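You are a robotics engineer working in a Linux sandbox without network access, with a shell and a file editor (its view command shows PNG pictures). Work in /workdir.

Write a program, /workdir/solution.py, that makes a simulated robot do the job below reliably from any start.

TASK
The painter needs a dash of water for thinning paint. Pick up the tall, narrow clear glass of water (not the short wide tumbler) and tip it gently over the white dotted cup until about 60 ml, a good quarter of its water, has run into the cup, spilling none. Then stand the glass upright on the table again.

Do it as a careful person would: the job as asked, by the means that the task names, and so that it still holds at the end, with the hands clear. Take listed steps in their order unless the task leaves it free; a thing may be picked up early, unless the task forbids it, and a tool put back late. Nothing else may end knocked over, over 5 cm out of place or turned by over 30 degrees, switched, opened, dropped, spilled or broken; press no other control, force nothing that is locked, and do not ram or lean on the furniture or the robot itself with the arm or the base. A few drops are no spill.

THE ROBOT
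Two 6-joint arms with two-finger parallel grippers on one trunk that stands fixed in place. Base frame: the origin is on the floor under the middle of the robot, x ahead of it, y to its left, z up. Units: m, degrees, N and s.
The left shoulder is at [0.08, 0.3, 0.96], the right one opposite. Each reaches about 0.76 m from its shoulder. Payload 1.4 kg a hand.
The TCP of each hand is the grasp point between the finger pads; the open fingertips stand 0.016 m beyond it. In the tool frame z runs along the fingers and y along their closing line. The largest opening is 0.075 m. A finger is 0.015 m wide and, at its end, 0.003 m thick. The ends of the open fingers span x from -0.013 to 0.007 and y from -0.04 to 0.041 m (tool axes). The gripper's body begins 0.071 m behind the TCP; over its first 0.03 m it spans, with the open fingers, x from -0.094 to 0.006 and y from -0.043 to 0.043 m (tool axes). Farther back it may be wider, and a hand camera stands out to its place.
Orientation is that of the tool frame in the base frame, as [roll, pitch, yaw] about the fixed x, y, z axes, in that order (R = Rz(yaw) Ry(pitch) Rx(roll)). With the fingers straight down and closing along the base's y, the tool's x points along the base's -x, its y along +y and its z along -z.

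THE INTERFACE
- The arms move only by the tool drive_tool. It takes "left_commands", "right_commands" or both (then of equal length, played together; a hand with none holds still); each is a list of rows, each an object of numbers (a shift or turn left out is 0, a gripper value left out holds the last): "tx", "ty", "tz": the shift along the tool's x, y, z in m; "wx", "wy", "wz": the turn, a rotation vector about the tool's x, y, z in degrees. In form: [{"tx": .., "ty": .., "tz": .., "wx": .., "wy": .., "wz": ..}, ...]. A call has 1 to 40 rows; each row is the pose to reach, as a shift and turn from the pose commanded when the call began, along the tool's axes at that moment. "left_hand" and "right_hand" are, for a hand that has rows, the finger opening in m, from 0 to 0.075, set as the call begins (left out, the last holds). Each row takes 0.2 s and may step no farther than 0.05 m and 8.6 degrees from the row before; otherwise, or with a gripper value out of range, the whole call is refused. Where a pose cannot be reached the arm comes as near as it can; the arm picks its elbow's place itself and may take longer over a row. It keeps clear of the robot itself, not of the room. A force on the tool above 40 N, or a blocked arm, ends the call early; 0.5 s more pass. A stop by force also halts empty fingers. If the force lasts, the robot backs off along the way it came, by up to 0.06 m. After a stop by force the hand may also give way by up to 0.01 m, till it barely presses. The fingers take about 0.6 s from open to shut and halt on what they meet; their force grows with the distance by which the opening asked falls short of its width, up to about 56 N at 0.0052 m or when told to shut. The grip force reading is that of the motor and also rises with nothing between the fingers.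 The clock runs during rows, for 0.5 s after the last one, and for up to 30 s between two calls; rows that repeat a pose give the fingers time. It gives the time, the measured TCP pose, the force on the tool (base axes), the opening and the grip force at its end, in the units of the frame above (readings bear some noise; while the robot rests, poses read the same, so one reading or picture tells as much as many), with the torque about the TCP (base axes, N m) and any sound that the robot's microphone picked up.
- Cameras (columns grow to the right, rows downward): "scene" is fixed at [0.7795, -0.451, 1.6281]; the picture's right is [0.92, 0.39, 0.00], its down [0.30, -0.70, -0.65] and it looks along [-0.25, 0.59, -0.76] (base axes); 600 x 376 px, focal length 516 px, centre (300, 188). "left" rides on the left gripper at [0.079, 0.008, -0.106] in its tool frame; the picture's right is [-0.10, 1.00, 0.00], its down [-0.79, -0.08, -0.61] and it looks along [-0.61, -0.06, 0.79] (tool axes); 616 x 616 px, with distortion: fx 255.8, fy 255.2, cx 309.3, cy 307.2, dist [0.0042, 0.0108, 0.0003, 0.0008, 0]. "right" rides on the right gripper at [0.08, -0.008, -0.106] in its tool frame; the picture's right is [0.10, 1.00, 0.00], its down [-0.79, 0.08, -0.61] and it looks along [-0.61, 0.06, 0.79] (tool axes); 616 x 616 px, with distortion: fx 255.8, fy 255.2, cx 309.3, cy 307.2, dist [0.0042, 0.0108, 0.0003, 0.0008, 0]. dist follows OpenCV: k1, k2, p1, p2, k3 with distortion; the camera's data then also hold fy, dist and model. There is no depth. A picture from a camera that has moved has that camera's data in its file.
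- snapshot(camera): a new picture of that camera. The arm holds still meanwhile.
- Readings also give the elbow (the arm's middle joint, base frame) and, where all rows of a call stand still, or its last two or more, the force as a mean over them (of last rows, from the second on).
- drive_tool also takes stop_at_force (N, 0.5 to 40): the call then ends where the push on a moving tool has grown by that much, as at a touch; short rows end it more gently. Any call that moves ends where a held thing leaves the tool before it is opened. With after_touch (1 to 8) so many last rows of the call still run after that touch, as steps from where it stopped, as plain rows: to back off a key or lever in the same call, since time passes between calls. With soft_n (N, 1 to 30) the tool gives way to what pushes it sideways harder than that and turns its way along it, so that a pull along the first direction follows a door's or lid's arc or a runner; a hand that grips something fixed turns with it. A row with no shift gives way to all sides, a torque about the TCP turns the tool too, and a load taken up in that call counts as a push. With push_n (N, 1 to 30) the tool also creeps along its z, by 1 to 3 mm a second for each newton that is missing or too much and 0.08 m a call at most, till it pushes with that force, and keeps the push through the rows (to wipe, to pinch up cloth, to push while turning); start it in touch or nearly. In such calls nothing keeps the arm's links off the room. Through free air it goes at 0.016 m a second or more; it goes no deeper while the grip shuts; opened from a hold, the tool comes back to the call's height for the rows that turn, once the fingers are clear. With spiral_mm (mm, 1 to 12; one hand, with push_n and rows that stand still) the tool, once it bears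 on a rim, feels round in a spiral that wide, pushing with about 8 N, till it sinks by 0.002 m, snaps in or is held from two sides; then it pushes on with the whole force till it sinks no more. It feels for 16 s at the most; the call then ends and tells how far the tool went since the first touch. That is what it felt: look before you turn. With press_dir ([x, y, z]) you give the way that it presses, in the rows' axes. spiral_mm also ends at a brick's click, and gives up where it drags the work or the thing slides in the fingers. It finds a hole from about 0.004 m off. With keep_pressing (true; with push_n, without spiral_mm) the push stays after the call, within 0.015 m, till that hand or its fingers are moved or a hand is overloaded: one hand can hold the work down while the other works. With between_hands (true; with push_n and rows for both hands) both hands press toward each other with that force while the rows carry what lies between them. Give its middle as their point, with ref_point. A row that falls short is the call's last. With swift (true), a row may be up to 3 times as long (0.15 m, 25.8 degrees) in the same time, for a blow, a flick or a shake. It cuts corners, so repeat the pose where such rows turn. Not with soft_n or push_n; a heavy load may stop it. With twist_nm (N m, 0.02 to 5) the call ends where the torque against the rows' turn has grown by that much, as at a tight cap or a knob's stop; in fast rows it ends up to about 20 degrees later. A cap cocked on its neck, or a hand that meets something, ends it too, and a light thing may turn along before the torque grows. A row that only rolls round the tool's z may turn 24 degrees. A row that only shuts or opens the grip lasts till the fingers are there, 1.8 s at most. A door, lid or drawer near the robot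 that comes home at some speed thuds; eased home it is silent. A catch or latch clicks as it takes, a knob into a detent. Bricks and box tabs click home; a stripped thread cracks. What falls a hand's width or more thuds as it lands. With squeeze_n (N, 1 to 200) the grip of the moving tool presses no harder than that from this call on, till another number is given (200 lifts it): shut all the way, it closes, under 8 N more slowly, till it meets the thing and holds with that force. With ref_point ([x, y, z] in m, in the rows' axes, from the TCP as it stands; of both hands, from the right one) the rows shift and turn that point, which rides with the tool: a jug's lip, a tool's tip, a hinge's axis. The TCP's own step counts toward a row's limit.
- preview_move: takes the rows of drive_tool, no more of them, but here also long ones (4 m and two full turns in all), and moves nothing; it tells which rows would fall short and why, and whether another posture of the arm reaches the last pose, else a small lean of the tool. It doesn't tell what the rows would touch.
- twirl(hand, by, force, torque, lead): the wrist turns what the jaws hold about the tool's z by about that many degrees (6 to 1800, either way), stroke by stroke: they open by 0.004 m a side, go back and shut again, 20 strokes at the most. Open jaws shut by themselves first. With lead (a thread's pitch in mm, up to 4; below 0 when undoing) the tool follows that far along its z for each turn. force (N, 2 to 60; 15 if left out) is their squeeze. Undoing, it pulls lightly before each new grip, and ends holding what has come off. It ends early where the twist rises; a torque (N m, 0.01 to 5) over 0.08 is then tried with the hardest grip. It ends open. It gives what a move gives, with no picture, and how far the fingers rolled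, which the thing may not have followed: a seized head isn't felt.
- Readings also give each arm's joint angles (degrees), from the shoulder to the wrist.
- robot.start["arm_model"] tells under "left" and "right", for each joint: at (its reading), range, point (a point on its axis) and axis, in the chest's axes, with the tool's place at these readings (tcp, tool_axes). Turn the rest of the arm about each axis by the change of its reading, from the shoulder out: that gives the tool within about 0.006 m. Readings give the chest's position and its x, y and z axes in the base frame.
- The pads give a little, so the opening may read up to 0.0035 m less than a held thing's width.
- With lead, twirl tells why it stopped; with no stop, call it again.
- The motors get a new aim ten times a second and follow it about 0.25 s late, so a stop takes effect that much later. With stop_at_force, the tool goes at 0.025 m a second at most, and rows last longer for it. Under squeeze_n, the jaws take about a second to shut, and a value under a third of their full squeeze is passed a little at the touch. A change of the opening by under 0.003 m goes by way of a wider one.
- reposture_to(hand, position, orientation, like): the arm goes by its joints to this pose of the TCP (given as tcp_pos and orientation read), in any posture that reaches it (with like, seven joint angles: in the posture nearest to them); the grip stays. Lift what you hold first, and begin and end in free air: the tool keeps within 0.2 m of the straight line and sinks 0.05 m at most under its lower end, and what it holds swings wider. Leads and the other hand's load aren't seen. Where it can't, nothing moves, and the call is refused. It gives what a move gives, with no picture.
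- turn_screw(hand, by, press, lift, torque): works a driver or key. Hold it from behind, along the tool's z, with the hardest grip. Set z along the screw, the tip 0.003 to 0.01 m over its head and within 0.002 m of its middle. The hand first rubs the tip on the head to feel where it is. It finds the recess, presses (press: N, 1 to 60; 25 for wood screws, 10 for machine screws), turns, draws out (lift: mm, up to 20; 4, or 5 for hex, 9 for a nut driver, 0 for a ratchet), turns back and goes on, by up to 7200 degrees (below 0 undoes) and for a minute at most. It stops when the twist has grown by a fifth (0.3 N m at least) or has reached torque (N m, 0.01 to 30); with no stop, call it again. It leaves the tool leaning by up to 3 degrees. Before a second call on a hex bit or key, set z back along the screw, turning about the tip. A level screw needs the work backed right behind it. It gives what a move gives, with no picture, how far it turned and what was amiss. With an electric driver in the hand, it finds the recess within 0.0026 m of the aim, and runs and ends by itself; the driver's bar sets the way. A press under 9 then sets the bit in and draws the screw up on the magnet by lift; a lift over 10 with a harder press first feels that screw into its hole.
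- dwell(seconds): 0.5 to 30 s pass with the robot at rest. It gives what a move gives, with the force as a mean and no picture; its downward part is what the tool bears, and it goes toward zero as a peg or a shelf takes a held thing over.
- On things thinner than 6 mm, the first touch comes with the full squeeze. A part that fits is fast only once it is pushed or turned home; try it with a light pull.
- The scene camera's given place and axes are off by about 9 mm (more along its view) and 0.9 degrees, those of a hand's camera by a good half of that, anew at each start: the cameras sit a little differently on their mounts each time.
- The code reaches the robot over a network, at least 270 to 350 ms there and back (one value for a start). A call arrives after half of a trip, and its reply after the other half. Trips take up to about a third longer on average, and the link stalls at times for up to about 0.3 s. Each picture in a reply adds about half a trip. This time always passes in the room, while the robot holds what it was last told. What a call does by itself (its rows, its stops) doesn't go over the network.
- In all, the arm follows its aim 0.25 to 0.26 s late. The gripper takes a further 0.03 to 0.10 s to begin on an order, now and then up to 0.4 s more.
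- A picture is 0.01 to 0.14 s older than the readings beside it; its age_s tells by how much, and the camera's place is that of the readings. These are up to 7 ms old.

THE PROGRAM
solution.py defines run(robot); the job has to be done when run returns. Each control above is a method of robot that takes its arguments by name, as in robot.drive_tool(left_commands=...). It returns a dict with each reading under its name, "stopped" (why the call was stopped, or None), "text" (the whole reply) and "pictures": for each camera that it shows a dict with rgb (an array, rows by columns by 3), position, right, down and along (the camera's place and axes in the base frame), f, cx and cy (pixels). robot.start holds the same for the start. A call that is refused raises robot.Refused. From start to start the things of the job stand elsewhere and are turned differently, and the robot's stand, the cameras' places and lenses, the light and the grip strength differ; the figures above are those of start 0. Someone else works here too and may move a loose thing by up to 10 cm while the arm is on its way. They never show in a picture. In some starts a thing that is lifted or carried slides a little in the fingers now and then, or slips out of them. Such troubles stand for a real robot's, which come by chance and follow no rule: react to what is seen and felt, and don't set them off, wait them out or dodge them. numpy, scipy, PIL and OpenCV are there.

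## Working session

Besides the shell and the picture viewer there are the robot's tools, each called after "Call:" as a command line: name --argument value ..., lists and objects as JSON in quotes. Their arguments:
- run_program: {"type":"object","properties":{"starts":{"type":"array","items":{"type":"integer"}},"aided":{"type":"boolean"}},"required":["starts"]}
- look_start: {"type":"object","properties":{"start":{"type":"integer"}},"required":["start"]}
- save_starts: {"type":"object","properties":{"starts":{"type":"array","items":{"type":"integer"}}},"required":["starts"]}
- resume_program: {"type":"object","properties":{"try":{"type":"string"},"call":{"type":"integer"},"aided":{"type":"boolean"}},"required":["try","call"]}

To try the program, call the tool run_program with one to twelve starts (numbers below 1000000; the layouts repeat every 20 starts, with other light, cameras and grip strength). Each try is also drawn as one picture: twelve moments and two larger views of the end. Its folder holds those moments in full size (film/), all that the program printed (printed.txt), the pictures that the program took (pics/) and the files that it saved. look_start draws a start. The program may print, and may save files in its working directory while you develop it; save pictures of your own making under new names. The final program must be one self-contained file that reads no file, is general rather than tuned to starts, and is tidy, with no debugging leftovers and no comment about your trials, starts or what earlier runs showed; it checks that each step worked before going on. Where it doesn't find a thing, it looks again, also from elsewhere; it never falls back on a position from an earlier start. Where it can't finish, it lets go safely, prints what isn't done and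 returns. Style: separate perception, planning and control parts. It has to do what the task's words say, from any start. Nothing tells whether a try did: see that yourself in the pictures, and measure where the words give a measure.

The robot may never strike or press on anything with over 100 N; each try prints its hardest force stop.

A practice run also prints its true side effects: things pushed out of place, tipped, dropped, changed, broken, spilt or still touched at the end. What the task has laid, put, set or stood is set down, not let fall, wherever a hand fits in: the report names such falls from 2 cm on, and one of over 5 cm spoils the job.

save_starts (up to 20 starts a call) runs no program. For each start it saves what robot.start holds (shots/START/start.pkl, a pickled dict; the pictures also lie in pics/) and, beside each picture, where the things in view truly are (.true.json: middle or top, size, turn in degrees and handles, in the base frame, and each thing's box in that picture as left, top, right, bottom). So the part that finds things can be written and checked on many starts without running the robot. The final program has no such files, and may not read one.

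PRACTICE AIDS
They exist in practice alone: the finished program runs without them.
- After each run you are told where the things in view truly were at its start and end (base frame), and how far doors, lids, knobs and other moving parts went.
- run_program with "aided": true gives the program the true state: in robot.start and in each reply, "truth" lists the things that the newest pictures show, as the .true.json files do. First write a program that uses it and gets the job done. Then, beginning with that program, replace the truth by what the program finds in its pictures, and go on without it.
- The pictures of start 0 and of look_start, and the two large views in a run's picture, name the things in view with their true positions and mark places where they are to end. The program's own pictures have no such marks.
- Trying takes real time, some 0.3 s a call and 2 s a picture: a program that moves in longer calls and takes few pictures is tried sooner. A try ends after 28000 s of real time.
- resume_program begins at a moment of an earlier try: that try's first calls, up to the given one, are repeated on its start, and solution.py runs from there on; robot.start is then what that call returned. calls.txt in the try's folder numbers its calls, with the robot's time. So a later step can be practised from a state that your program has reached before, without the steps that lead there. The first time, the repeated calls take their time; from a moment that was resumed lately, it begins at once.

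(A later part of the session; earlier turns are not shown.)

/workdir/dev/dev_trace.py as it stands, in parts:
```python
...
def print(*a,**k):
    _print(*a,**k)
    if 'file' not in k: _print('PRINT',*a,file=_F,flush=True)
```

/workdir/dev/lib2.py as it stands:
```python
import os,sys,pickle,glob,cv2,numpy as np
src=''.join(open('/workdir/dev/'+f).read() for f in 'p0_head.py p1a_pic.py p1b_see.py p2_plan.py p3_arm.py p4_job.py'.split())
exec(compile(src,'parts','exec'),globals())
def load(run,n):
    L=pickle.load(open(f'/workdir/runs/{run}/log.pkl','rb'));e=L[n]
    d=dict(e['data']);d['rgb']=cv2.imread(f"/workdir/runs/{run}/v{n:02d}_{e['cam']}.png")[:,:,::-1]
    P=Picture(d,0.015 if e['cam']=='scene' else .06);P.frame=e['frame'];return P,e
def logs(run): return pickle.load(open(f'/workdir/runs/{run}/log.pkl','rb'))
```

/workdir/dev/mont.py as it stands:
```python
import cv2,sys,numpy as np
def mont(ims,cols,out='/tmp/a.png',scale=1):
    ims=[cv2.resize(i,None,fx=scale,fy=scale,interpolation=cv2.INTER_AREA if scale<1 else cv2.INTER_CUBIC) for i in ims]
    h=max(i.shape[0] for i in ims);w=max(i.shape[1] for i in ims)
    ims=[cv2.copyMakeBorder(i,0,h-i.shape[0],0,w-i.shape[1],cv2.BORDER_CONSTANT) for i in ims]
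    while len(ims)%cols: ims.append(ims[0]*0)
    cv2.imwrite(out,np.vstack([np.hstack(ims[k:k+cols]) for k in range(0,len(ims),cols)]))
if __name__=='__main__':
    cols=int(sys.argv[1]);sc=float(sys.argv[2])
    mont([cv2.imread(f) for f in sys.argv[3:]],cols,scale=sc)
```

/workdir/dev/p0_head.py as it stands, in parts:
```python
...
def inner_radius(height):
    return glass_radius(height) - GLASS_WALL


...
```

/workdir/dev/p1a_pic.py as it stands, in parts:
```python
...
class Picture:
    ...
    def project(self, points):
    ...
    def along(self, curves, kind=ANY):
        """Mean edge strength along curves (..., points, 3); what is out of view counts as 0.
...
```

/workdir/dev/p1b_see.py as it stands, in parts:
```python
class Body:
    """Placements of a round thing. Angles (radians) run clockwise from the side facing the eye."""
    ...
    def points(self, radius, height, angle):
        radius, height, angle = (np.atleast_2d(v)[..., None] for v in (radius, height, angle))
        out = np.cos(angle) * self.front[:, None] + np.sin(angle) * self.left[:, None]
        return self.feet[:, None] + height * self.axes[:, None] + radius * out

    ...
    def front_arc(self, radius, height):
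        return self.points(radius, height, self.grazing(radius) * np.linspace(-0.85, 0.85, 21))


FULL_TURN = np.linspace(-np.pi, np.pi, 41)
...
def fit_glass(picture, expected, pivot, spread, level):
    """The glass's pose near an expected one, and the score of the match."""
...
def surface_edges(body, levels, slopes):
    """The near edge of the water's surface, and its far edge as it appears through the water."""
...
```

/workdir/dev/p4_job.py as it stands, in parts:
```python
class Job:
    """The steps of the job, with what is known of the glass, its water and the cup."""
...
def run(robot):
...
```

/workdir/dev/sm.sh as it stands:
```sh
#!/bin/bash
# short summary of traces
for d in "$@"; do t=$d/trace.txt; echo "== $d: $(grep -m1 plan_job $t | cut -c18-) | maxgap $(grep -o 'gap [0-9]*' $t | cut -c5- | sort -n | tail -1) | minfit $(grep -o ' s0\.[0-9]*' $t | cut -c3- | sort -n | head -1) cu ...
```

Call:
run_program --starts '[30,41,46,42,43,45]' --aided true

```text
start 30: the program ran to its end; ended at 107 s after 35 calls; force stops 0; side effects: none; picture: runs/014_start30/film.png
truly, at the start (base frame, m): tall glass middle [0.684, -0.052, 0.835], turned 49.0 degrees; dotted coffee cup middle [0.656, 0.16, 0.798], turned 124.0 degrees; painting table top [0.87, 0.2, 0.76], turned -90.0 degrees; title card middle [0.725, -0.375, 0.762], its own corners [[0.685, -0.313, 0.76], [0.689, -0.44, 0.76], [0.765, -0.437, 0.76], [0.761, -0.31, 0.76]], 100% lying open; eraser middle [0.75, -0.27, 0.766], turned -164.0 degrees; daisy sketch card middle [0.74, -0.185, 0.762], its own corners [[0.691, -0.144, 0.76], [0.684, -0.217, 0.76], [0.789, -0.226, 0.76], [0.795, -0.153, 0.76]], 100% lying open; plum paint marker middle [0.794, 0.263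, 0.767], turned -125.0 degrees; white paint marker middle [0.808, 0.249, 0.768], turned -155.0 degrees; ink pad middle [0.76, -0.525, 0.768], turned -90.0 degrees; blank watercolour card middle [0.75, 0.535, 0.761], its own corners [[0.695, 0.568, 0.76], [0.7, 0.495, 0.76], [0.805, 0.502, 0.76], [0.8, 0.576, 0.76]], 100% lying open
truly, at the end (base frame, m): tall glass middle [0.685, -0.053, 0.835], turned 49.0 degrees; dotted coffee cup middle [0.656, 0.16, 0.798], turned 124.0 degrees; paper test strip middle [0.812, 0.019, 0.761], its own corners [[0.799, 0.098, 0.76], [0.804, -0.06, 0.76], [0.826, -0.059, 0.76], [0.82, 0.098, 0.76]], 100% lying open; daisy sketch card middle [0.74, -0.185, 0.762], its own corners [[0.691, -0.144, 0.76], [0.684, -0.217, 0.76], [0.789, -0.226, 0.76], [0.795, -0.153, 0.76]], 100% lying open; pink marker cap middle [0.828, 0.161, 0.768], turned 147.0 degrees; pink paint marker middle [0.856, 0.111, 0.766], turned -110.0 degrees; yellow paint marker middle [0.893, 0.056, 0.767], turned -123.0 degrees; plum paint marker middle [0.794, 0.263, 0.767], turned -125.0 degrees; orange paint marker middle [0.898, 0.006, 0.767], turned -123.0 degrees; eraser middle [0.75, -0.27, 0.766], turned -164.0 degrees; stained backing sheet middle [0.826, 0.23, 0.76], its own corners [[0.716, 0.335, 0.76], [0.694, 0.155, 0.761], [0.937, 0.125, 0.761], [0.959, 0.306, 0.76]], 100% lying open; gold marker cap middle [0.902, -0.096, 0.768], turned -124.0 degrees; red paint marker middle [0.925, 0.075, 0.767], turned -126.0 degrees; orange marker cap middle [0.924, 0.047, 0.767], turned -123.0 degrees; yellow marker cap middle [0.92, 0.096, 0.767], turned -123.0 degrees; gold metallic marker middle [0.928, -0.056, 0.767], turned -124.0 degrees
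About 48 ml have left the glass.

start 41: the program ran to its end; ended at 307 s after 105 calls; force stops 0; side effects: none; picture: runs/014_start41/film.png
truly, at the start (base frame, m): tall glass middle [0.594, 0.041, 0.835], turned -87.0 degrees; dotted coffee cup middle [0.602, 0.161, 0.798], turned 79.0 degrees; painting table top [0.82, 0.25, 0.76], turned -90.0 degrees; title card middle [0.675, -0.325, 0.762], its own corners [[0.635, -0.263, 0.76], [0.639, -0.39, 0.76], [0.715, -0.387, 0.76], [0.711, -0.26, 0.76]], 100% lying open; eraser middle [0.7, -0.22, 0.766], turned -164.0 degrees; daisy sketch card middle [0.69, -0.135, 0.762], its own corners [[0.641, -0.094, 0.76], [0.634, -0.167, 0.76], [0.739, -0.176, 0.76], [0.745, -0.103, 0.76]], 100% lying open; ink pad middle [0.71, -0.475, 0.768], turned -90.0 degrees; plum paint marker middle [0.744, 0.313, 0.767], turned -125.0 degrees; white paint marker middle [0.758, 0.299, 0.768], turned -155.0 degrees; stained backing sheet middle [0.776, 0.28, 0.76], its own corners [[0.666, 0.385, 0.76], [0.644, 0.205, 0.761], [0.887, 0.175, 0.761], [0.909, 0.356, 0.76]], 100% lying open; pink marker cap middle [0.778, 0.211, 0.768], turned 147.0 degrees; drawing pencil middle [0.79, -0.28, 0.764], turned -78.0 degrees; blank watercolour card middle [0.7, 0.585, 0.761], its own corners [[0.645, 0.618, 0.76], [0.65, 0.545, 0.76], [0.755, 0.552, 0.76], [0.75, 0.626, 0.76]], 100% lying open; flower painting middle [0.818, 0.284, 0.762], its own corners [[0.739, 0.342, 0.761], [0.739, 0.226, 0.761], [0.898, 0.226, 0.763], [0.897, 0.342, 0.766]], 100% lying open; pink paint marker middle [0.806, 0.161, 0.766], turned -110.0 degrees; paper test strip middle [0.762, 0.069, 0.761], its own corners [[0.749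, 0.148, 0.76], [0.754, -0.01, 0.76], [0.776, -0.009, 0.76], [0.77, 0.148, 0.76]], 100% lying open
truly, at the end (base frame, m): tall glass middle [0.593, 0.04, 0.835], turned -87.0 degrees; dotted coffee cup middle [0.602, 0.161, 0.798], turned 79.0 degrees; painting table top [0.82, 0.25, 0.76], turned -90.0 degrees; daisy sketch card middle [0.69, -0.135, 0.762], its own corners [[0.641, -0.094, 0.76], [0.634, -0.167, 0.76], [0.739, -0.176, 0.76], [0.745, -0.103, 0.76]], 100% lying open; eraser middle [0.7, -0.22, 0.766], turned -164.0 degrees; title card middle [0.675, -0.325, 0.762], its own corners [[0.635, -0.263, 0.76], [0.639, -0.39, 0.76], [0.715, -0.387, 0.76], [0.711, -0.26, 0.76]], 100% lying open; paper test strip middle [0.762, 0.069, 0.761], its own corners [[0.749, 0.148, 0.76], [0.754, -0.01, 0.76], [0.776, -0.009, 0.76], [0.77, 0.148, 0.76]], 100% lying open; drawing pencil middle [0.79, -0.28, 0.764], turned -78.0 degrees; gold marker cap middle [0.852, -0.046, 0.768], turned -124.0 degrees; orange paint marker middle [0.848, 0.056, 0.767], turned -123.0 degrees; gold metallic marker middle [0.878, -0.006, 0.767], turned -124.0 degrees; yellow paint marker middle [0.843, 0.106, 0.767], turned -123.0 degrees; pink paint marker middle [0.806, 0.161, 0.766], turned -110.0 degrees; orange marker cap middle [0.874, 0.097, 0.767], turned -123.0 degrees; pink marker cap middle [0.778, 0.211, 0.768], turned 147.0 degrees; red paint marker middle [0.875, 0.125, 0.767], turned -126.0 degrees
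About 60 ml have left the glass.

start 46: the program ran to its end; ended at 101 s after 35 calls; force stops 0; side effects: none; picture: runs/014_start46/film.png
truly, at the start (base frame, m): tall glass middle [0.649, 0.079, 0.835], turned -121.0 degrees; dotted coffee cup middle [0.629, 0.2, 0.798], turned 86.0 degrees; painting table top [0.87, 0.25, 0.76], turned -90.0 degrees; title card middle [0.725, -0.325, 0.762], its own corners [[0.685, -0.263, 0.76], [0.689, -0.39, 0.76], [0.765, -0.387, 0.76], [0.761, -0.26, 0.76]], 100% lying open; eraser middle [0.75, -0.22, 0.766], turned -164.0 degrees; daisy sketch card middle [0.74, -0.135, 0.762], its own corners [[0.691, -0.094, 0.76], [0.684, -0.167, 0.76], [0.789, -0.176, 0.76], [0.795, -0.103, 0.76]], 100% lying open; plum marker cap middle [0.813, 0.357, 0.769], turned -126.0 degrees; stained backing sheet middle [0.826, 0.28, 0.76], its own corners [[0.716, 0.385, 0.76], [0.694, 0.205, 0.761], [0.937, 0.175, 0.761], [0.959, 0.356, 0.76]], 100% lying open
truly, at the end (base frame, m): tall glass middle [0.655, 0.079, 0.835], turned -120.0 degrees; dotted coffee cup middle [0.629, 0.2, 0.798], turned 86.0 degrees; painting table top [0.87, 0.25, 0.76], turned -90.0 degrees; daisy sketch card middle [0.74, -0.135, 0.762], its own corners [[0.691, -0.094, 0.76], [0.684, -0.167, 0.76], [0.789, -0.176, 0.76], [0.795, -0.103, 0.76]], 100% lying open; paper test strip middle [0.812, 0.069, 0.761], its own corners [[0.799, 0.148, 0.76], [0.804, -0.01, 0.76], [0.826, -0.009, 0.76], [0.82, 0.148, 0.76]], 100% lying open; pink marker cap middle [0.828, 0.211, 0.768], turned 147.0 degrees; pink paint marker middle [0.856, 0.161, 0.766], turned -110.0 degrees; eraser middle [0.75, -0.22, 0.766], turned -164.0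 degrees; yellow paint marker middle [0.893, 0.106, 0.767], turned -123.0 degrees; orange paint marker middle [0.898, 0.056, 0.767], turned -123.0 degrees; stained backing sheet middle [0.826, 0.28, 0.76], its own corners [[0.716, 0.385, 0.76], [0.694, 0.205, 0.761], [0.937, 0.175, 0.761], [0.959, 0.356, 0.76]], 100% lying open; gold marker cap middle [0.902, -0.046, 0.768], turned -124.0 degrees; red paint marker middle [0.925, 0.125, 0.767], turned -126.0 degrees
About 63 ml have left the glass.

start 42: the program ran to its end; ended at 99 s after 35 calls; force stops 0; side effects: none; picture: runs/014_start42/film.png
truly, at the start (base frame, m): tall glass middle [0.518, -0.053, 0.835], turned 69.0 degrees; dotted coffee cup middle [0.543, 0.248, 0.798], turned -85.0 degrees; painting table top [0.82, 0.25, 0.76], turned -90.0 degrees; title card middle [0.675, -0.325, 0.762], its own corners [[0.635, -0.263, 0.76], [0.639, -0.39, 0.76], [0.715, -0.387, 0.76], [0.711, -0.26, 0.76]], 100% lying open; eraser middle [0.7, -0.22, 0.766], turned -164.0 degrees; daisy sketch card middle [0.69, -0.135, 0.762], its own corners [[0.641, -0.094, 0.76], [0.634, -0.167, 0.76], [0.739, -0.176, 0.76], [0.745, -0.103, 0.76]], 100% lying open; ink pad middle [0.71, -0.475, 0.768], turned -90.0 degrees; plum paint marker middle [0.744, 0.313, 0.767], turned -125.0 degrees; white paint marker middle [0.758, 0.299, 0.768], turned -155.0 degrees; plum marker cap middle [0.763, 0.357, 0.769], turned -126.0 degrees; white marker cap middle [0.775, 0.344, 0.769], turned -155.0 degrees; stained backing sheet middle [0.776, 0.28, 0.76], its own corners [[0.666, 0.385, 0.76], [0.644, 0.205, 0.761], [0.887, 0.175, 0.761], [0.909, 0.356, 0.76]], 100% lying open; drawing pencil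 middle [0.79, -0.28, 0.764], turned -78.0 degrees; pink marker cap middle [0.778, 0.211, 0.768], turned 147.0 degrees; dark blue marker cap middle [0.792, 0.428, 0.767], turned -37.0 degrees; blank watercolour card middle [0.7, 0.585, 0.761], its own corners [[0.645, 0.618, 0.76], [0.65, 0.545, 0.76], [0.755, 0.552, 0.76], [0.75, 0.626, 0.76]], 100% lying open
truly, at the end (base frame, m): tall glass middle [0.521, -0.057, 0.835], turned 66.0 degrees; dotted coffee cup middle [0.543, 0.248, 0.798], turned -85.0 degrees; painting table top [0.82, 0.25, 0.76], turned -90.0 degrees; daisy sketch card middle [0.69, -0.135, 0.762], its own corners [[0.641, -0.094, 0.76], [0.634, -0.167, 0.76], [0.739, -0.176, 0.76], [0.745, -0.103, 0.76]], 100% lying open; paper test strip middle [0.762, 0.069, 0.761], its own corners [[0.749, 0.148, 0.76], [0.754, -0.01, 0.76], [0.776, -0.009, 0.76], [0.77, 0.148, 0.76]], 100% lying open; eraser middle [0.7, -0.22, 0.766], turned -164.0 degrees; pink marker cap middle [0.778, 0.211, 0.768], turned 147.0 degrees; pink paint marker middle [0.806, 0.161, 0.766], turned -110.0 degrees; title card middle [0.675, -0.325, 0.762], its own corners [[0.635, -0.263, 0.76], [0.639, -0.39, 0.76], [0.715, -0.387, 0.76], [0.711, -0.26, 0.76]], 100% lying open
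About 53 ml have left the glass.

start 43: the program ran to its end; ended at 97 s after 35 calls; force stops 0; side effects: none; picture: runs/014_start43/film.png
truly, at the start (base frame, m): tall glass middle [0.526, -0.151, 0.835], turned -123.0 degrees; dotted coffee cup middle [0.543, 0.15, 0.798], turned -105.0 degrees; painting table top [0.82, 0.2, 0.76], turned -90.0 degrees; title card middle [0.675, -0.375, 0.762], its own corners [[0.635, -0.313, 0.76], [0.639, -0.44, 0.76], [0.715, -0.437, 0.76], [0.711, -0.31, 0.76]], 100% lying open; eraser middle [0.7, -0.27, 0.766], turned -164.0 degrees; daisy sketch card middle [0.69, -0.185, 0.762], its own corners [[0.641, -0.144, 0.76], [0.634, -0.217, 0.76], [0.739, -0.226, 0.76], [0.745, -0.153, 0.76]], 100% lying open; plum paint marker middle [0.744, 0.263, 0.767], turned -125.0 degrees; white paint marker middle [0.758, 0.249, 0.768], turned -155.0 degrees; plum marker cap middle [0.763, 0.307, 0.769], turned -126.0 degrees; ink pad middle [0.71, -0.525, 0.768], turned -90.0 degrees; white marker cap middle [0.775, 0.294, 0.769], turned -155.0 degrees; blank watercolour card middle [0.7, 0.535, 0.761], its own corners [[0.645, 0.568, 0.76], [0.65, 0.495, 0.76], [0.755, 0.502, 0.76], [0.75, 0.576, 0.76]], 100% lying open; stained backing sheet middle [0.776, 0.23, 0.76], its own corners [[0.666, 0.335, 0.76], [0.644, 0.155, 0.761], [0.887, 0.125, 0.761], [0.909, 0.306, 0.76]], 100% lying open; drawing pencil middle [0.79, -0.33, 0.764], turned -78.0 degrees; dark blue marker cap middle [0.792, 0.378, 0.767], turned -37.0 degrees; pink marker cap middle [0.778, 0.161, 0.768], turned 147.0 degrees
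truly, at the end (base frame, m): tall glass middle [0.526, -0.153, 0.835], turned -123.0 degrees; dotted coffee cup middle [0.543, 0.15, 0.798], turned -105.0 degrees; daisy sketch card middle [0.69, -0.185, 0.762], its own corners [[0.641, -0.144, 0.76], [0.634, -0.217, 0.76], [0.739, -0.226, 0.76], [0.745, -0.153, 0.76]], 100% lying open; paper test strip middle [0.762, 0.019, 0.761], its own corners [[0.749, 0.098, 0.76], [0.754, -0.06, 0.76], [0.776, -0.059, 0.76], [0.77, 0.098, 0.76]], 100% lying open; eraser middle [0.7, -0.27, 0.766], turned -164.0 degrees; title card middle [0.675, -0.375, 0.762], its own corners [[0.635, -0.313, 0.76], [0.639, -0.44, 0.76], [0.715, -0.437, 0.76], [0.711, -0.31, 0.76]], 100% lying open
About 58 ml have left the glass.

start 45: the program ran to its end; ended at 96 s after 35 calls; force stops 0; side effects: none; picture: runs/014_start45/film.png
truly, at the start (base frame, m): tall glass middle [0.539, 0.023, 0.835], turned 81.0 degrees; dotted coffee cup middle [0.593, 0.153, 0.798], turned -126.0 degrees; painting table top [0.82, 0.25, 0.76], turned -90.0 degrees; title card middle [0.675, -0.325, 0.762], its own corners [[0.635, -0.263, 0.76], [0.639, -0.39, 0.76], [0.715, -0.387, 0.76], [0.711, -0.26, 0.76]], 100% lying open; eraser middle [0.7, -0.22, 0.766], turned -164.0 degrees; daisy sketch card middle [0.69, -0.135, 0.762], its own corners [[0.641, -0.094, 0.76], [0.634, -0.167, 0.76], [0.739, -0.176, 0.76], [0.745, -0.103, 0.76]], 100% lying open; ink pad middle [0.71, -0.475, 0.768], turned -90.0 degrees; plum paint marker middle [0.744, 0.313, 0.767], turned -125.0 degrees; white paint marker middle [0.758, 0.299, 0.768], turned -155.0 degrees; stained backing sheet middle [0.776, 0.28, 0.76], its own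 corners [[0.666, 0.385, 0.76], [0.644, 0.205, 0.761], [0.887, 0.175, 0.761], [0.909, 0.356, 0.76]], 100% lying open; pink marker cap middle [0.778, 0.211, 0.768], turned 147.0 degrees; drawing pencil middle [0.79, -0.28, 0.764], turned -78.0 degrees; blank watercolour card middle [0.7, 0.585, 0.761], its own corners [[0.645, 0.618, 0.76], [0.65, 0.545, 0.76], [0.755, 0.552, 0.76], [0.75, 0.626, 0.76]], 100% lying open; flower painting middle [0.818, 0.284, 0.762], its own corners [[0.739, 0.342, 0.761], [0.739, 0.226, 0.761], [0.898, 0.226, 0.763], [0.897, 0.342, 0.766]], 100% lying open; pink paint marker middle [0.806, 0.161, 0.766], turned -110.0 degrees
truly, at the end (base frame, m): tall glass middle [0.539, 0.021, 0.835], turned 81.0 degrees; dotted coffee cup middle [0.593, 0.153, 0.798], turned -125.0 degrees; paper test strip middle [0.762, 0.069, 0.761], its own corners [[0.749, 0.148, 0.76], [0.754, -0.01, 0.76], [0.776, -0.009, 0.76], [0.77, 0.148, 0.76]], 100% lying open; daisy sketch card middle [0.69, -0.135, 0.762], its own corners [[0.641, -0.094, 0.76], [0.634, -0.167, 0.76], [0.739, -0.176, 0.76], [0.745, -0.103, 0.76]], 100% lying open; pink marker cap middle [0.778, 0.211, 0.768], turned 147.0 degrees; white paint marker middle [0.758, 0.299, 0.768], turned -155.0 degrees; pink paint marker middle [0.806, 0.161, 0.766], turned -110.0 degrees; stained backing sheet middle [0.776, 0.28, 0.76], its own corners [[0.666, 0.385, 0.76], [0.644, 0.205, 0.761], [0.887, 0.175, 0.761], [0.909, 0.356, 0.76]], 100% lying open; title card middle [0.675, -0.325, 0.762], its own corners [[0.635, -0.263, 0.76], [0.639, -0.39, 0.76], [0.715, -0.387, 0.76], [0.711, -0.26, 0.76]], 100% lying open
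About 57 ml have left the glass.
```

```bash
cd /workdir; dev/sm.sh runs/014_*; grep -vE "^ +(find_|mount)" runs/014_start41/trace.txt | sed -n '/^pick_up/,$p' | sed -E 's/off [-0-9,]* //; s/dott.*//; s/fit_glass [0-9.]* //' | cut -c1-130 | head -75
```

```text
== runs/014_start30:  left h0.089 yaw -29 cost 3.4 | maxgap 56 | minfit 0.37 cup 0.49:11,3,-4 0.49:-2,1,1 | levels 96.6 96.6 97.0 76.5 79.0 
POUR 76 -75 0.056 q [19, 42, 95, -26, 91, 56] PRINT About 48 ml have left the glass. 
== runs/014_start41:  right h0.082 yaw 73 cost 3.8 | maxgap 52 | minfit 0.39 cup 0.61:1,6,2 0.62:-1,-3,0 0.59:1,6,3 0.57:-2,-1,1 0.59:1,6,1 0.58:-2,-3,1 | levels 65.9 64.2 96.8 None 64.8 None None None None 65.3 64.8 None None None None 
POUR 116 -75 0.056 q [41, 63, 55, -2, 112, -46] POUR 116 -75 0.056 q [41, 62, 56, -3, 112, -47] POUR 116 -75 0.056 q [41, 62, 56, -2, 110, -46] PRINT About 60 ml have left the glass. 
== runs/014_start42:  left h0.082 yaw -39 cost 3.1 | maxgap 46 | minfit 0.38 cup 0.42:5,13,-6 0.50:-6,-5,1 | levels 96.7 96.7 97.0 72.9 77.3 
POUR 84 -75 0.056 q [10, 29, 120, -35, 87, 55] PRINT About 53 ml have left the glass. 
== runs/014_start43:  left h0.082 yaw -44 cost 3.0 | maxgap 54 | minfit 0.45 cup 0.54:4,5,-2 0.61:-4,-2,0 | levels 96.4 96.6 96.9 76.0 75.7 
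POUR 73 -75 0.056 q [24, 26, 121, -33, 89, 56] PRINT About 58 ml have left the glass. 
== runs/014_start45:  left h0.082 yaw -30 cost 2.5 | maxgap 48 | minfit 0.46 cup 0.55:7,3,-2 0.63:-5,-1,0 | levels 96.7 96.8 96.7 76.2 76.1 
POUR 59 -75 0.056 q [17, 36, 106, -25, 70, 47] PRINT About 57 ml have left the glass. 
== runs/014_start46:  left h0.096 yaw 9 cost 5.0 | maxgap 52 | minfit 0.37 cup 0.59:6,4,1 0.60:-1,-2,0 | levels 96.4 96.4 96.8 73.0 73.5 
POUR 80 -75 0.056 q [18, 31, 116, -38, 99, 56] PRINT About 63 ml have left the glass. 
pick_up
  pic 6 right tall 593,41,835 0 
    s0.50 d 1,0,0 lean [-0.8  0.1] tilt 0.8 foot 592,41,762
  move 9 t 39.5 W 4.2 gap 45 err -5,-4,-15 dq -2,6,13,-1,0,1 w 0.0608   
  pic 7 right tall 582,29,848 2 
    s0.49 d 1,0,0 lean [-0.5 -0. ] tilt 1.5 foot 581,25,778
take_aim
  pic 8 scene  tall 582,29,848 2 
carry_to
  move 8 t 47.1 W 4.2 gap 52 err -3,-1,-1 dq 0,-5,4,9,1,2 w 0.0608   
  pic 9 right tall 643,38,860 2 
    s0.47 d 1,0,0 lean [-0.2  0. ] tilt 0.7 foot 642,35,791
  pic 10 scene  tall 643,38,860 2 
tilt_to 35.0
  move 12 t 55.4 W 4.2 gap 50 err -1,2,1 dq 2,2,-8,8,-1,3 w 0.0608  TILT want 35.0 est 34.7 true 35 
  pic 11 right tall 642,49,878 35 
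    s0.51 d 1,0,0 lean [-0.3 -0.4] tilt 34.2 foot 659,10,822
    fit_cup 0.61 d 1,6,2
tilt_to 52.0
  move 6 t 60.9 W 4.2 gap 47 err 0,2,1 dq 1,0,-2,2,-3,0 w 0.0608  TILT want 52.0 est 51.9 true 52 
  pic 12 right tall 636,74,888 52 
    s0.49 d 1,0,0 lean [-1.1 -0.8] tilt 50.9 foot 661,21,847
    fit_cup 0.62 d -1,-3,0
tip
POUR 116 -75 0.056 q [41, 63, 55, -2, 112, -46]
  move 35 t 72.3 W 3.6 gap 46 err 1,-1,-5 dq -2,5,3,-9,-2,-1 w 0.0608  TILT want 52.0 est 40.5 true 41 
tilt_to 0.0
  move 14 t 76.6 W 3.6 gap 36 err 3,1,11 dq -1,-6,-3,-5,-1,-1 w 0.0608   
  pic 13 right tall 649,46,875 0 
    s0.49 d 0,0,0 lean [-0.2  0.1] tilt 1.6 foot 651,42,805
    water_level 0.05 None
put_down
lower
tilt_to 0.0
carry_to
  move 8 t 82.1 W 3.6 gap 32 err 0,-2,-3 dq -2,0,4,-1,-1,-3 w 0.0608   
  pic 14 right tall 586,31,861 1 
    s0.53 d 0,0,1 lean [0.2 0.1] tilt 0.5 foot 586,26,790
  move 12 t 87.7 W 0.0 gap 6 err 0,2,2 dq 3,-2,1,-4,6,3 w 0.0608   
  pic 15 right tall 592,42,835 1 
    s0.51 d 0,0,0 lean [-0.3  0. ] tilt 0.5 foot 591,41,763
let_go
  move 9 t 94.6 W 0.0 gap 7 err -1,0,-1 dq 1,-1,4,-3,2,-1 w 0.0749   
  pic 16 right tall 592,41,835 0 
    s0.39 d -3,-3,-1 lean [ 0.2 -0.3] tilt 0.3 foot 593,37,761
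    water_level 0.29 64.8
back_away
  move 6 t 99.3 W 0.0 gap 12 err -2,-1,-3 dq -1,1,5,-2,-2,1 w 0.0749   
survey
  pic 17 scene  tall 592,41,835 0 
approach
    plan_job 0.43 right h0.082 yaw 73 cost 3.8
  move 11 t 111.6 W 0.0 gap 5 err 2,-1,0 dq -2,2,-4,1,-1,0 w 0.0749   
  pic 18 scene  tall 592,41,835 0 
  pic 19 right tall 592,41,835 0 
    s0.47 d -9,3,-2 lean [0.5 0.2] tilt 0.5 foot 593,39,758
  move 8 t 120.2 W 0.0 gap 7 err -2,0,-2 dq 1,0,7,-9,0,-1 w 0.0749   
  pic 20 right tall 592,41,835 0 
    s0.44 d -1,0,1 lean [-0.  -0.4] tilt 0.4 foot 589,40,760
    water_level 0.24 None
  move 4 t 124.8 W 0.0 gap 4 err -3,1,-2 dq 2,-2,5,2,4,4 w 0.0749   
  pic 21 right tall 592,41,835 0 
    s0.47 d 0,0,1 lean [-0.7  0.3] tilt 0.8 foot 593,41,763
    water_level 0.23 None
  move 5 t 129.4 W 0.0 gap 8 err 0,0,3 dq 0,-4,-2,9,-1,-2 w 0.0749   
  pic 22 right tall 592,41,835 0 
    s0.49 d 0,0,1 lean [-0.3 -0. ] tilt 0.3 foot 591,41,762
    water_level 0.17 None
pick_up
  pic 23 right tall 592,41,835 0 
    s0.51 d 1,0,0 lean [-0.4  0. ] tilt 0.4 foot 593,39,763
  move 9 t 139.4 W 4.2 gap 31 err 1,1,-1 dq -1,6,-8,2,-5,-1 w 0.0611   
  pic 24 right tall 587,33,863 0 
    s0.50 d 0,0,0 lean [-0.4 -0.1] tilt 0.6 foot 590,29,792
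take_aim
```

```bash
cd /workdir/dev; cat > wl1.py <<'E'
from lib2 import *
from mont import mont
def glass_pose(P,e):
    if e['grip'] is not None: return e['tool']@np.linalg.inv(e['grip'])
    return fit_glass(P,e['place'],P.position,Job.NEXT_SIGHT,e['level'])[0]
def crop(run,n,G=None,size=380):
    P,e=load(run,n);G=glass_pose(P,e) if G is None else G
    im=cv2.imread(f"/workdir/runs/{run}/v{n:02d}_{e['cam']}.png")
    b=Body(G[None,:3,3],G[:3,2],P.position)
    pts=P.project(np.vstack([b.points(.034,h,FULL_TURN)[0] for h in (.04,.12)]))
    c=(pts.min(0)+pts.max(0))/2;r=(pts.max(0)-pts.min(0)).max()/2*1.1;k=size/(2*r)
    M=np.array([[-k,0,size/2+k*c[0]],[0,-k,size/2+k*c[1]]])
    o=cv2.warpAffine(im,M,(size,size),flags=cv2.INTER_CUBIC)
    for h in range(60,101,10):
        p=P.project(b.front_arc(inner_radius(h/1e3),h/1e3))[0]@M[:,:2].T+M[:,2]
        for q in (p[0],p[-1],p[10]): cv2.circle(o,tuple(np.int32(q)),1,(0,0,255),-1)
        cv2.putText(o,str(h),tuple(np.int32(p[0]+(4,0))),0,.35,(0,0,255))
    cv2.putText(o,f'{run[-2:]}:{n}',(2,14),0,.5,(0,255,0))
    return o
if __name__=='__main__':
    mont([crop(*a.split(':')[:1],int(a.split(':')[1])) for a in sys.argv[1:]],4)
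E
python3 wl1.py 014_start41:3 014_start41:4 014_start41:5 014_start41:16 014_start30:13 014_start30:16 014_start42:13 014_start42:16
```

```text
(no output)
```

View /tmp/a.png

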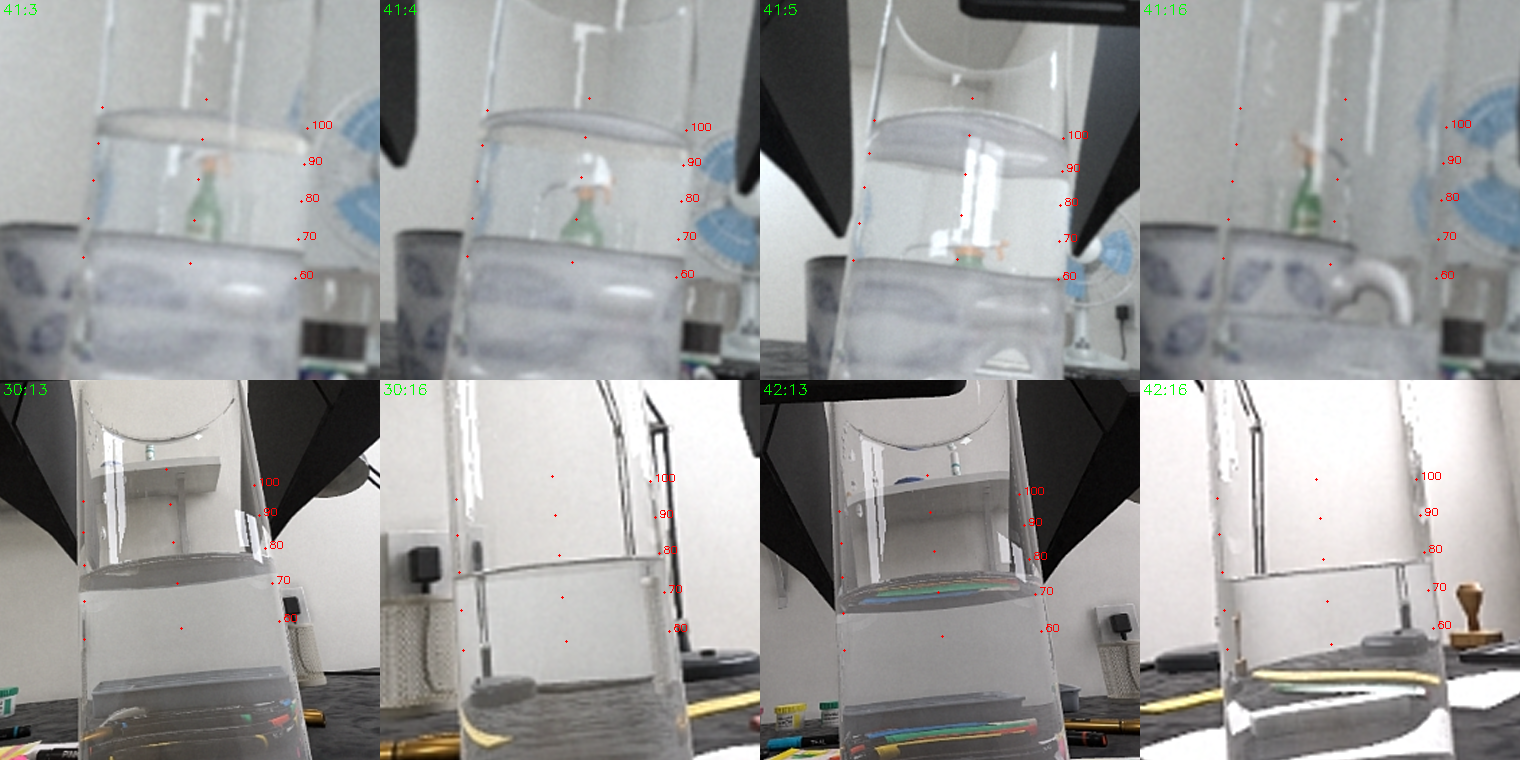

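```bash
cd /workdir; for s in 30 42; do grep -vE "^ +(find_|mount)" runs/014_start$s/trace.txt | sed -n '/^tip/,$p' | sed -E 's/off [-0-9,]* //; s/dott.*//; s/fit_glass [0-9.]* //' | cut -c1-130; done; cd dev; python3 -c "
from lib2 import *
for r in ('014_start30','014_start42','014_start43'):
    L=logs(r)
    for e in L[3:]:
        if e['cam']!='scene': print(e['n'],round(e['frame'][2,3]*1000),round(e['tool'][2,3]*1000),None if e['grip'] is None else round(e['grip'][2,3]*1000),end=' | ')
    print()
"
```

```text
tip
POUR 76 -75 0.056 q [19, 42, 95, -26, 91, 56]
  move 27 t 75.5 W 4.4 gap 49 err 0,1,-1 dq 0,0,0,1,4,-1 w 0.0611  TILT want 52.0 est 40.5 true 40 
tilt_to 0.0
  move 14 t 79.8 W 4.4 gap 40 err 1,-2,3 dq 1,-1,-2,-2,0,2 w 0.0611   
  pic 13 left tall 618,21,863 2 
    s0.37 d 0,0,-2 lean [-0.6 -0. ] tilt 1.2 foot 622,21,796
    s0.37 d 0,0,23 lean [-0.6 -0. ] tilt 1.2 foot 622,21,796
    water_level 0.68 76.5
put_down
lower
tilt_to 0.0
carry_to
  move 8 t 86.3 W 4.4 gap 48 err -1,2,-3 dq -1,1,4,-3,-1,1 w 0.0611   
  pic 14 left tall 597,-3,858 0 
    s0.37 d 0,0,-4 lean [-1.5  0. ] tilt 1.4 foot 603,-1,792
    s0.37 d 0,0,21 lean [-1.5  0. ] tilt 1.4 foot 603,-1,792
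  move 18 t 94.0 W 0.0 gap 7 err 0,0,3 dq -1,-4,4,-4,-2,-2 w 0.0611   
  pic 15 left tall 684,-53,835 0 
    s0.37 d 0,0,-1 lean [ 0.1 -0.1] tilt 0.3 foot 688,-49,769
    s0.37 d 0,0,24 lean [ 0.1 -0. ] tilt 0.4 foot 689,-49,769
let_go
  move 9 t 102.3 W 0.0 gap 9 err -1,-1,-1 dq 1,1,1,-2,-1,-2 w 0.0749   
  pic 16 left tall 685,-53,835 0 
    s0.45 d -1,-8,1 lean [ 1.3 -0.5] tilt 1.4 foot 683,-54,770
    water_level 0.52 79.0
back_away
  move 5 t 106.7 W 0.0 gap 10 err -2,1,-1 dq 0,-2,2,4,2,0 w 0.0749   
PRINT About 48 ml have left the glass.
tip
POUR 84 -75 0.056 q [10, 29, 120, -35, 87, 55]
  move 27 t 69.9 W 4.4 gap 39 err 1,1,0 dq 0,0,-3,4,3,-2 w 0.0605  TILT want 52.0 est 40.4 true 40 
tilt_to 0.0
  move 14 t 74.2 W 4.4 gap 33 err -1,-1,0 dq 1,0,1,-1,-1,0 w 0.0605   
  pic 13 left tall 546,116,857 3 
    s0.47 d -1,0,-4 lean [-2.5 -0.2] tilt 2.5 foot 565,121,784
    water_level 0.59 72.9
put_down
lower
tilt_to 0.0
carry_to
  move 13 t 80.6 W 4.4 gap 40 err -1,-1,2 dq 0,-2,2,-3,-2,3 w 0.0605   
  pic 14 left tall 516,-53,856 3 
    s0.41 d -3,0,-8 lean [-2.5 -0.3] tilt 2.8 foot 536,-53,787
    s0.41 d -3,0,17 lean [-2.5 -0.3] tilt 2.8 foot 536,-53,787
  move 12 t 87.0 W 0.0 gap 10 err 1,-1,3 dq 1,-2,-1,-2,2,-2 w 0.0605   
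  pic 15 left tall 520,-56,836 1 
    s0.38 d 0,0,0 lean [-0.1  0.1] tilt 0.6 foot 537,-52,765
    s0.38 d 0,0,25 lean [-0.1  0.1] tilt 0.6 foot 537,-52,765
let_go
  move 9 t 94.7 W 0.0 gap 5 err 0,-1,1 dq 0,0,-1,-1,-3,-2 w 0.0745   
  pic 16 left tall 521,-57,835 0 
    s0.44 d 1,1,-1 lean [0.4 0. ] tilt 0.4 foot 538,-52,763
    water_level 0.60 77.3
back_away
  move 5 t 99.2 W 0.0 gap 9 err -2,1,-2 dq 0,-2,7,-4,-2,-1 w 0.0745   
PRINT About 53 ml have left the glass.
3 824 860 None | 4 827 862 None | 5 822 858 None | 6 822 858 90 | 7 845 880 90 | 9 857 892 91 | 11 883 897 92 | 12 904 908 92 | 13 856 891 92 | 14 854 888 92 | 15 829 863 93 | 16 833 868 None | 
3 823 853 None | 4 818 847 None | 5 818 847 None | 6 817 845 81 | 7 847 875 81 | 9 844 871 82 | 11 881 891 82 | 12 895 894 82 | 13 842 870 82 | 14 849 877 82 | 15 832 855 89 | 16 837 862 None | 
3 810 848 None | 4 809 845 None | 5 807 844 None | 6 807 845 79 | 7 833 868 78 | 9 837 874 79 | 11 877 891 78 | 12 902 903 78 | 13 838 875 78 | 14 838 874 78 | 15 808 845 78 | 16 812 849 None | 
```

```bash
cd /workdir/dev; cat > wl2.py <<'E'
from lib2 import *
from multiprocessing import Pool
def job(a):
    run,n=a;P,e=load(run,n)
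    if e['grip'] is not None:
        X=e['tool']@np.linalg.inv(e['grip']);g,s=fit_glass(P,X,e['tool'][:3,3],Job.IN_HAND,None)
    else: g,s=fit_glass(P,e['place'],P.position,Job.NEXT_SIGHT,None)
    return a,(g,s,e['grip'] is not None,e['level'])
if __name__=='__main__':
    C=pickle.load(open('fits.pkl','rb')) if os.path.exists('fits.pkl') else {}
    todo=[]
    for d in sorted(glob.glob('/workdir/runs/0*/log.pkl')):
        run=d.split('/')[-2]
        if run<'009': continue
        L=logs(run)
        for e in L:
            if e['cam']=='scene' or e['tilt'] or e['place'] is None or e['frame'][2,3]>.885 or (run,e['n']) in C: continue
            if run=='011_start30' and 8<=e['n']<=37 or run=='011_start28' and e['n']>4 or run=='014_start41' and e['n']>8 or run=='009_start38' and e['n']<12: continue
            todo.append((run,e['n']))
    print(len(todo))
    with Pool(2) as p: C.update(dict(p.map(job,todo)))
    pickle.dump(C,open('fits.pkl','wb'))
E
export OMP_NUM_THREADS=1 OPENBLAS_NUM_THREADS=1; time python3 wl2.py
```

```text
145
real	1m55.811s
user	3m31.499s
sys	0m8.592s
```

```bash
cd /workdir/dev; cat > wl3.py <<'E'
from lib2 import *
from multiprocessing import Pool
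C=pickle.load(open('fits.pkl','rb'))
def profile(picture,glass):
    body = Body(glass[None, :3, 3], glass[:3, 2], picture.position)
    slope = -np.array([body.front[0, 2], body.left[0, 2]]) / glass[2, 2]
    margin = 0.0035 * glass[:3, 2]
    lv=np.arange(.055,.108,.00025)
    out=[]
    for s1 in (-.012,0,.012):
      for s2 in (-.02,-.01,0,.01,.02):
        tries=np.column_stack([lv,np.full(len(lv),s1),np.full(len(lv),s2)])
        near, far = surface_edges(body, tries[:, :1], slope + tries[:, 1:])
        sep=np.linalg.norm(picture.project(near[:,20])-picture.project(far[:,20]),axis=1)
        out.append(np.stack([picture.along(near),picture.along(far),picture.along(near,1),picture.along(far,1),picture.along(near+margin),picture.along(far-margin),sep,np.full(len(lv),(s1/.012)**2+(s2/.012)**2)]))
    return lv,np.array(out),float(body.eye_height[0,0])
def job(a):
    P,e=load(*a);return a,profile(P,C[a][0])
if __name__=='__main__':
    with Pool(2) as p: R=dict(p.map(job,sorted(C)))
    pickle.dump(R,open('prof.pkl','wb'))
E
cat > wl4.py <<'E'
import pickle,numpy as np
C=pickle.load(open('fits.pkl','rb'));R=pickle.load(open('prof.pkl','rb'))
def sc(F,k):
    n,f,ns,fs,nm,fm,sep,pen=np.moveaxis(F,1,0)
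    w=np.clip(sep/k-.3,0,1) if k else 1
    return ((n+w*(f-.4*fs)-.7*(nm+fm))/2.4-.01*pen).max(0)
last=None
for a in sorted(R):
    lv,F,eye=R[a]
    if a[0]!=last: print('\n'+a[0][:3]+a[0][9:],end=': ');last=a[0]
    s=sc(F,3.5);i=s.argmax();o=np.abs(lv-lv[i])>.003
    print(f"{a[1]}{'h' if C[a][2] else ''} {lv[i]*1e3:.1f}({s[i]*100:.0f}/{s[o].max()*100:.0f})",end=' ')
E
export OMP_NUM_THREADS=1; python3 wl3.py; python3 wl4.py
```

```text
00924: 3 96.8(63/11) 4 97.5(56/9) 5 96.0(67/19) 6h 96.3(65/17) 7h 96.5(52/10) 9h 97.0(50/23) 13h 75.3(58/15) 14h 75.0(65/16) 15h 74.8(64/9) 16 75.0(76/6) 
00938: 12 97.0(62/15) 13 96.8(64/11) 14 96.3(70/12) 15h 96.3(68/9) 16h 96.8(63/9) 18h 97.0(47/22) 22h 79.3(55/16) 24h 79.3(56/15) 28h 71.0(50/12) 29h 70.8(66/9) 30h 70.8(65/12) 31 70.8(68/8) 
01038: 3 97.0(57/8) 4 96.8(60/8) 5 96.5(62/9) 6 96.5(70/15) 7h 96.0(74/15) 8h 96.8(58/8) 10h 97.0(48/11) 14h 77.5(43/13) 15h 77.0(61/7) 16h 77.0(64/10) 17h 77.0(66/10) 18 77.3(70/13) 
01120: 3 96.8(54/15) 4 96.8(52/7) 5 97.5(56/9) 6h 97.0(59/9) 7h 97.3(57/15) 9h 96.5(50/12) 13h 72.5(54/10) 14h 72.5(51/14) 15h 72.3(51/13) 16 72.3(62/17) 
01128: 3 96.8(55/11) 
01130: 3 95.8(71/13) 4 96.8(66/8) 5 96.8(69/11) 6 96.8(68/11) 7h 97.0(67/13) 38h 95.5(65/6) 40h 96.3(55/15) 44h 75.8(46/21) 45h 76.0(52/24) 46h 75.5(53/26) 47 76.5(40/9) 
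01135: 3 96.5(55/16) 4 97.3(55/11) 5 96.8(53/2) 6 96.8(59/10) 7h 95.8(60/7) 8h 96.5(49/18) 10h 96.5(42/16) 14h 81.8(46/10) 16h 81.8(57/12) 20h 66.5(60/7) 21h 66.8(63/19) 22h 67.0(76/14) 23 68.0(37/9) 
01328: 3 96.8(51/10) 4 97.5(63/6) 5 95.8(68/13) 6h 95.8(68/11) 7h 96.3(69/12) 9h 96.5(43/17) 31h 63.2(56/10) 32h 62.5(68/19) 33h 62.3(60/15) 34 63.2(38/5) 
01335: 3 97.0(55/16) 4 97.0(57/12) 5 96.5(54/4) 6 95.5(59/9) 7h 95.8(59/7) 8h 96.8(48/20) 10h 96.5(47/14) 32h 58.8(54/7) 33h 58.2(67/6) 34h 57.5(78/15) 35 56.0(51/4) 
01430: 3 96.0(70/14) 4 96.3(67/11) 5 96.8(69/10) 6h 97.3(70/10) 7h 96.3(67/12) 9h 96.5(55/16) 13h 78.5(66/11) 14h 79.0(74/11) 15h 78.8(75/8) 16 79.5(46/5) 
01441: 3 66.0(54/43) 4 64.0(45/41) 5 96.8(52/21) 6h 96.5(52/31) 7h 96.5(46/27) 
01442: 3 96.8(74/7) 4 96.8(68/6) 5 96.3(66/15) 6h 96.3(69/14) 7h 96.5(65/15) 9h 96.5(50/20) 13h 77.8(61/13) 14h 77.5(69/8) 15h 77.3(64/30) 16 77.8(35/4) 
01443: 3 96.3(60/12) 4 96.8(62/9) 5 96.0(70/25) 6h 95.8(66/22) 7h 96.3(71/16) 9h 96.3(63/13) 13h 75.8(56/7) 14h 75.8(65/10) 15h 76.0(68/15) 16 75.8(64/12) 
01445: 3 96.8(65/10) 4 96.8(54/13) 5 96.0(69/16) 6h 95.8(70/16) 7h 96.3(52/10) 9h 96.5(56/10) 13h 76.0(61/11) 14h 76.0(63/16) 15h 75.5(65/13) 16 76.0(73/8) 
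01446: 3 96.5(53/3) 4 96.3(53/5) 5 96.3(50/15) 6h 96.0(42/17) 7h 97.0(52/18) 9h 97.0(51/10) 13h 74.5(58/9) 14h 73.8(54/14) 15h 74.3(50/17) 16 74.5(68/16) 
```

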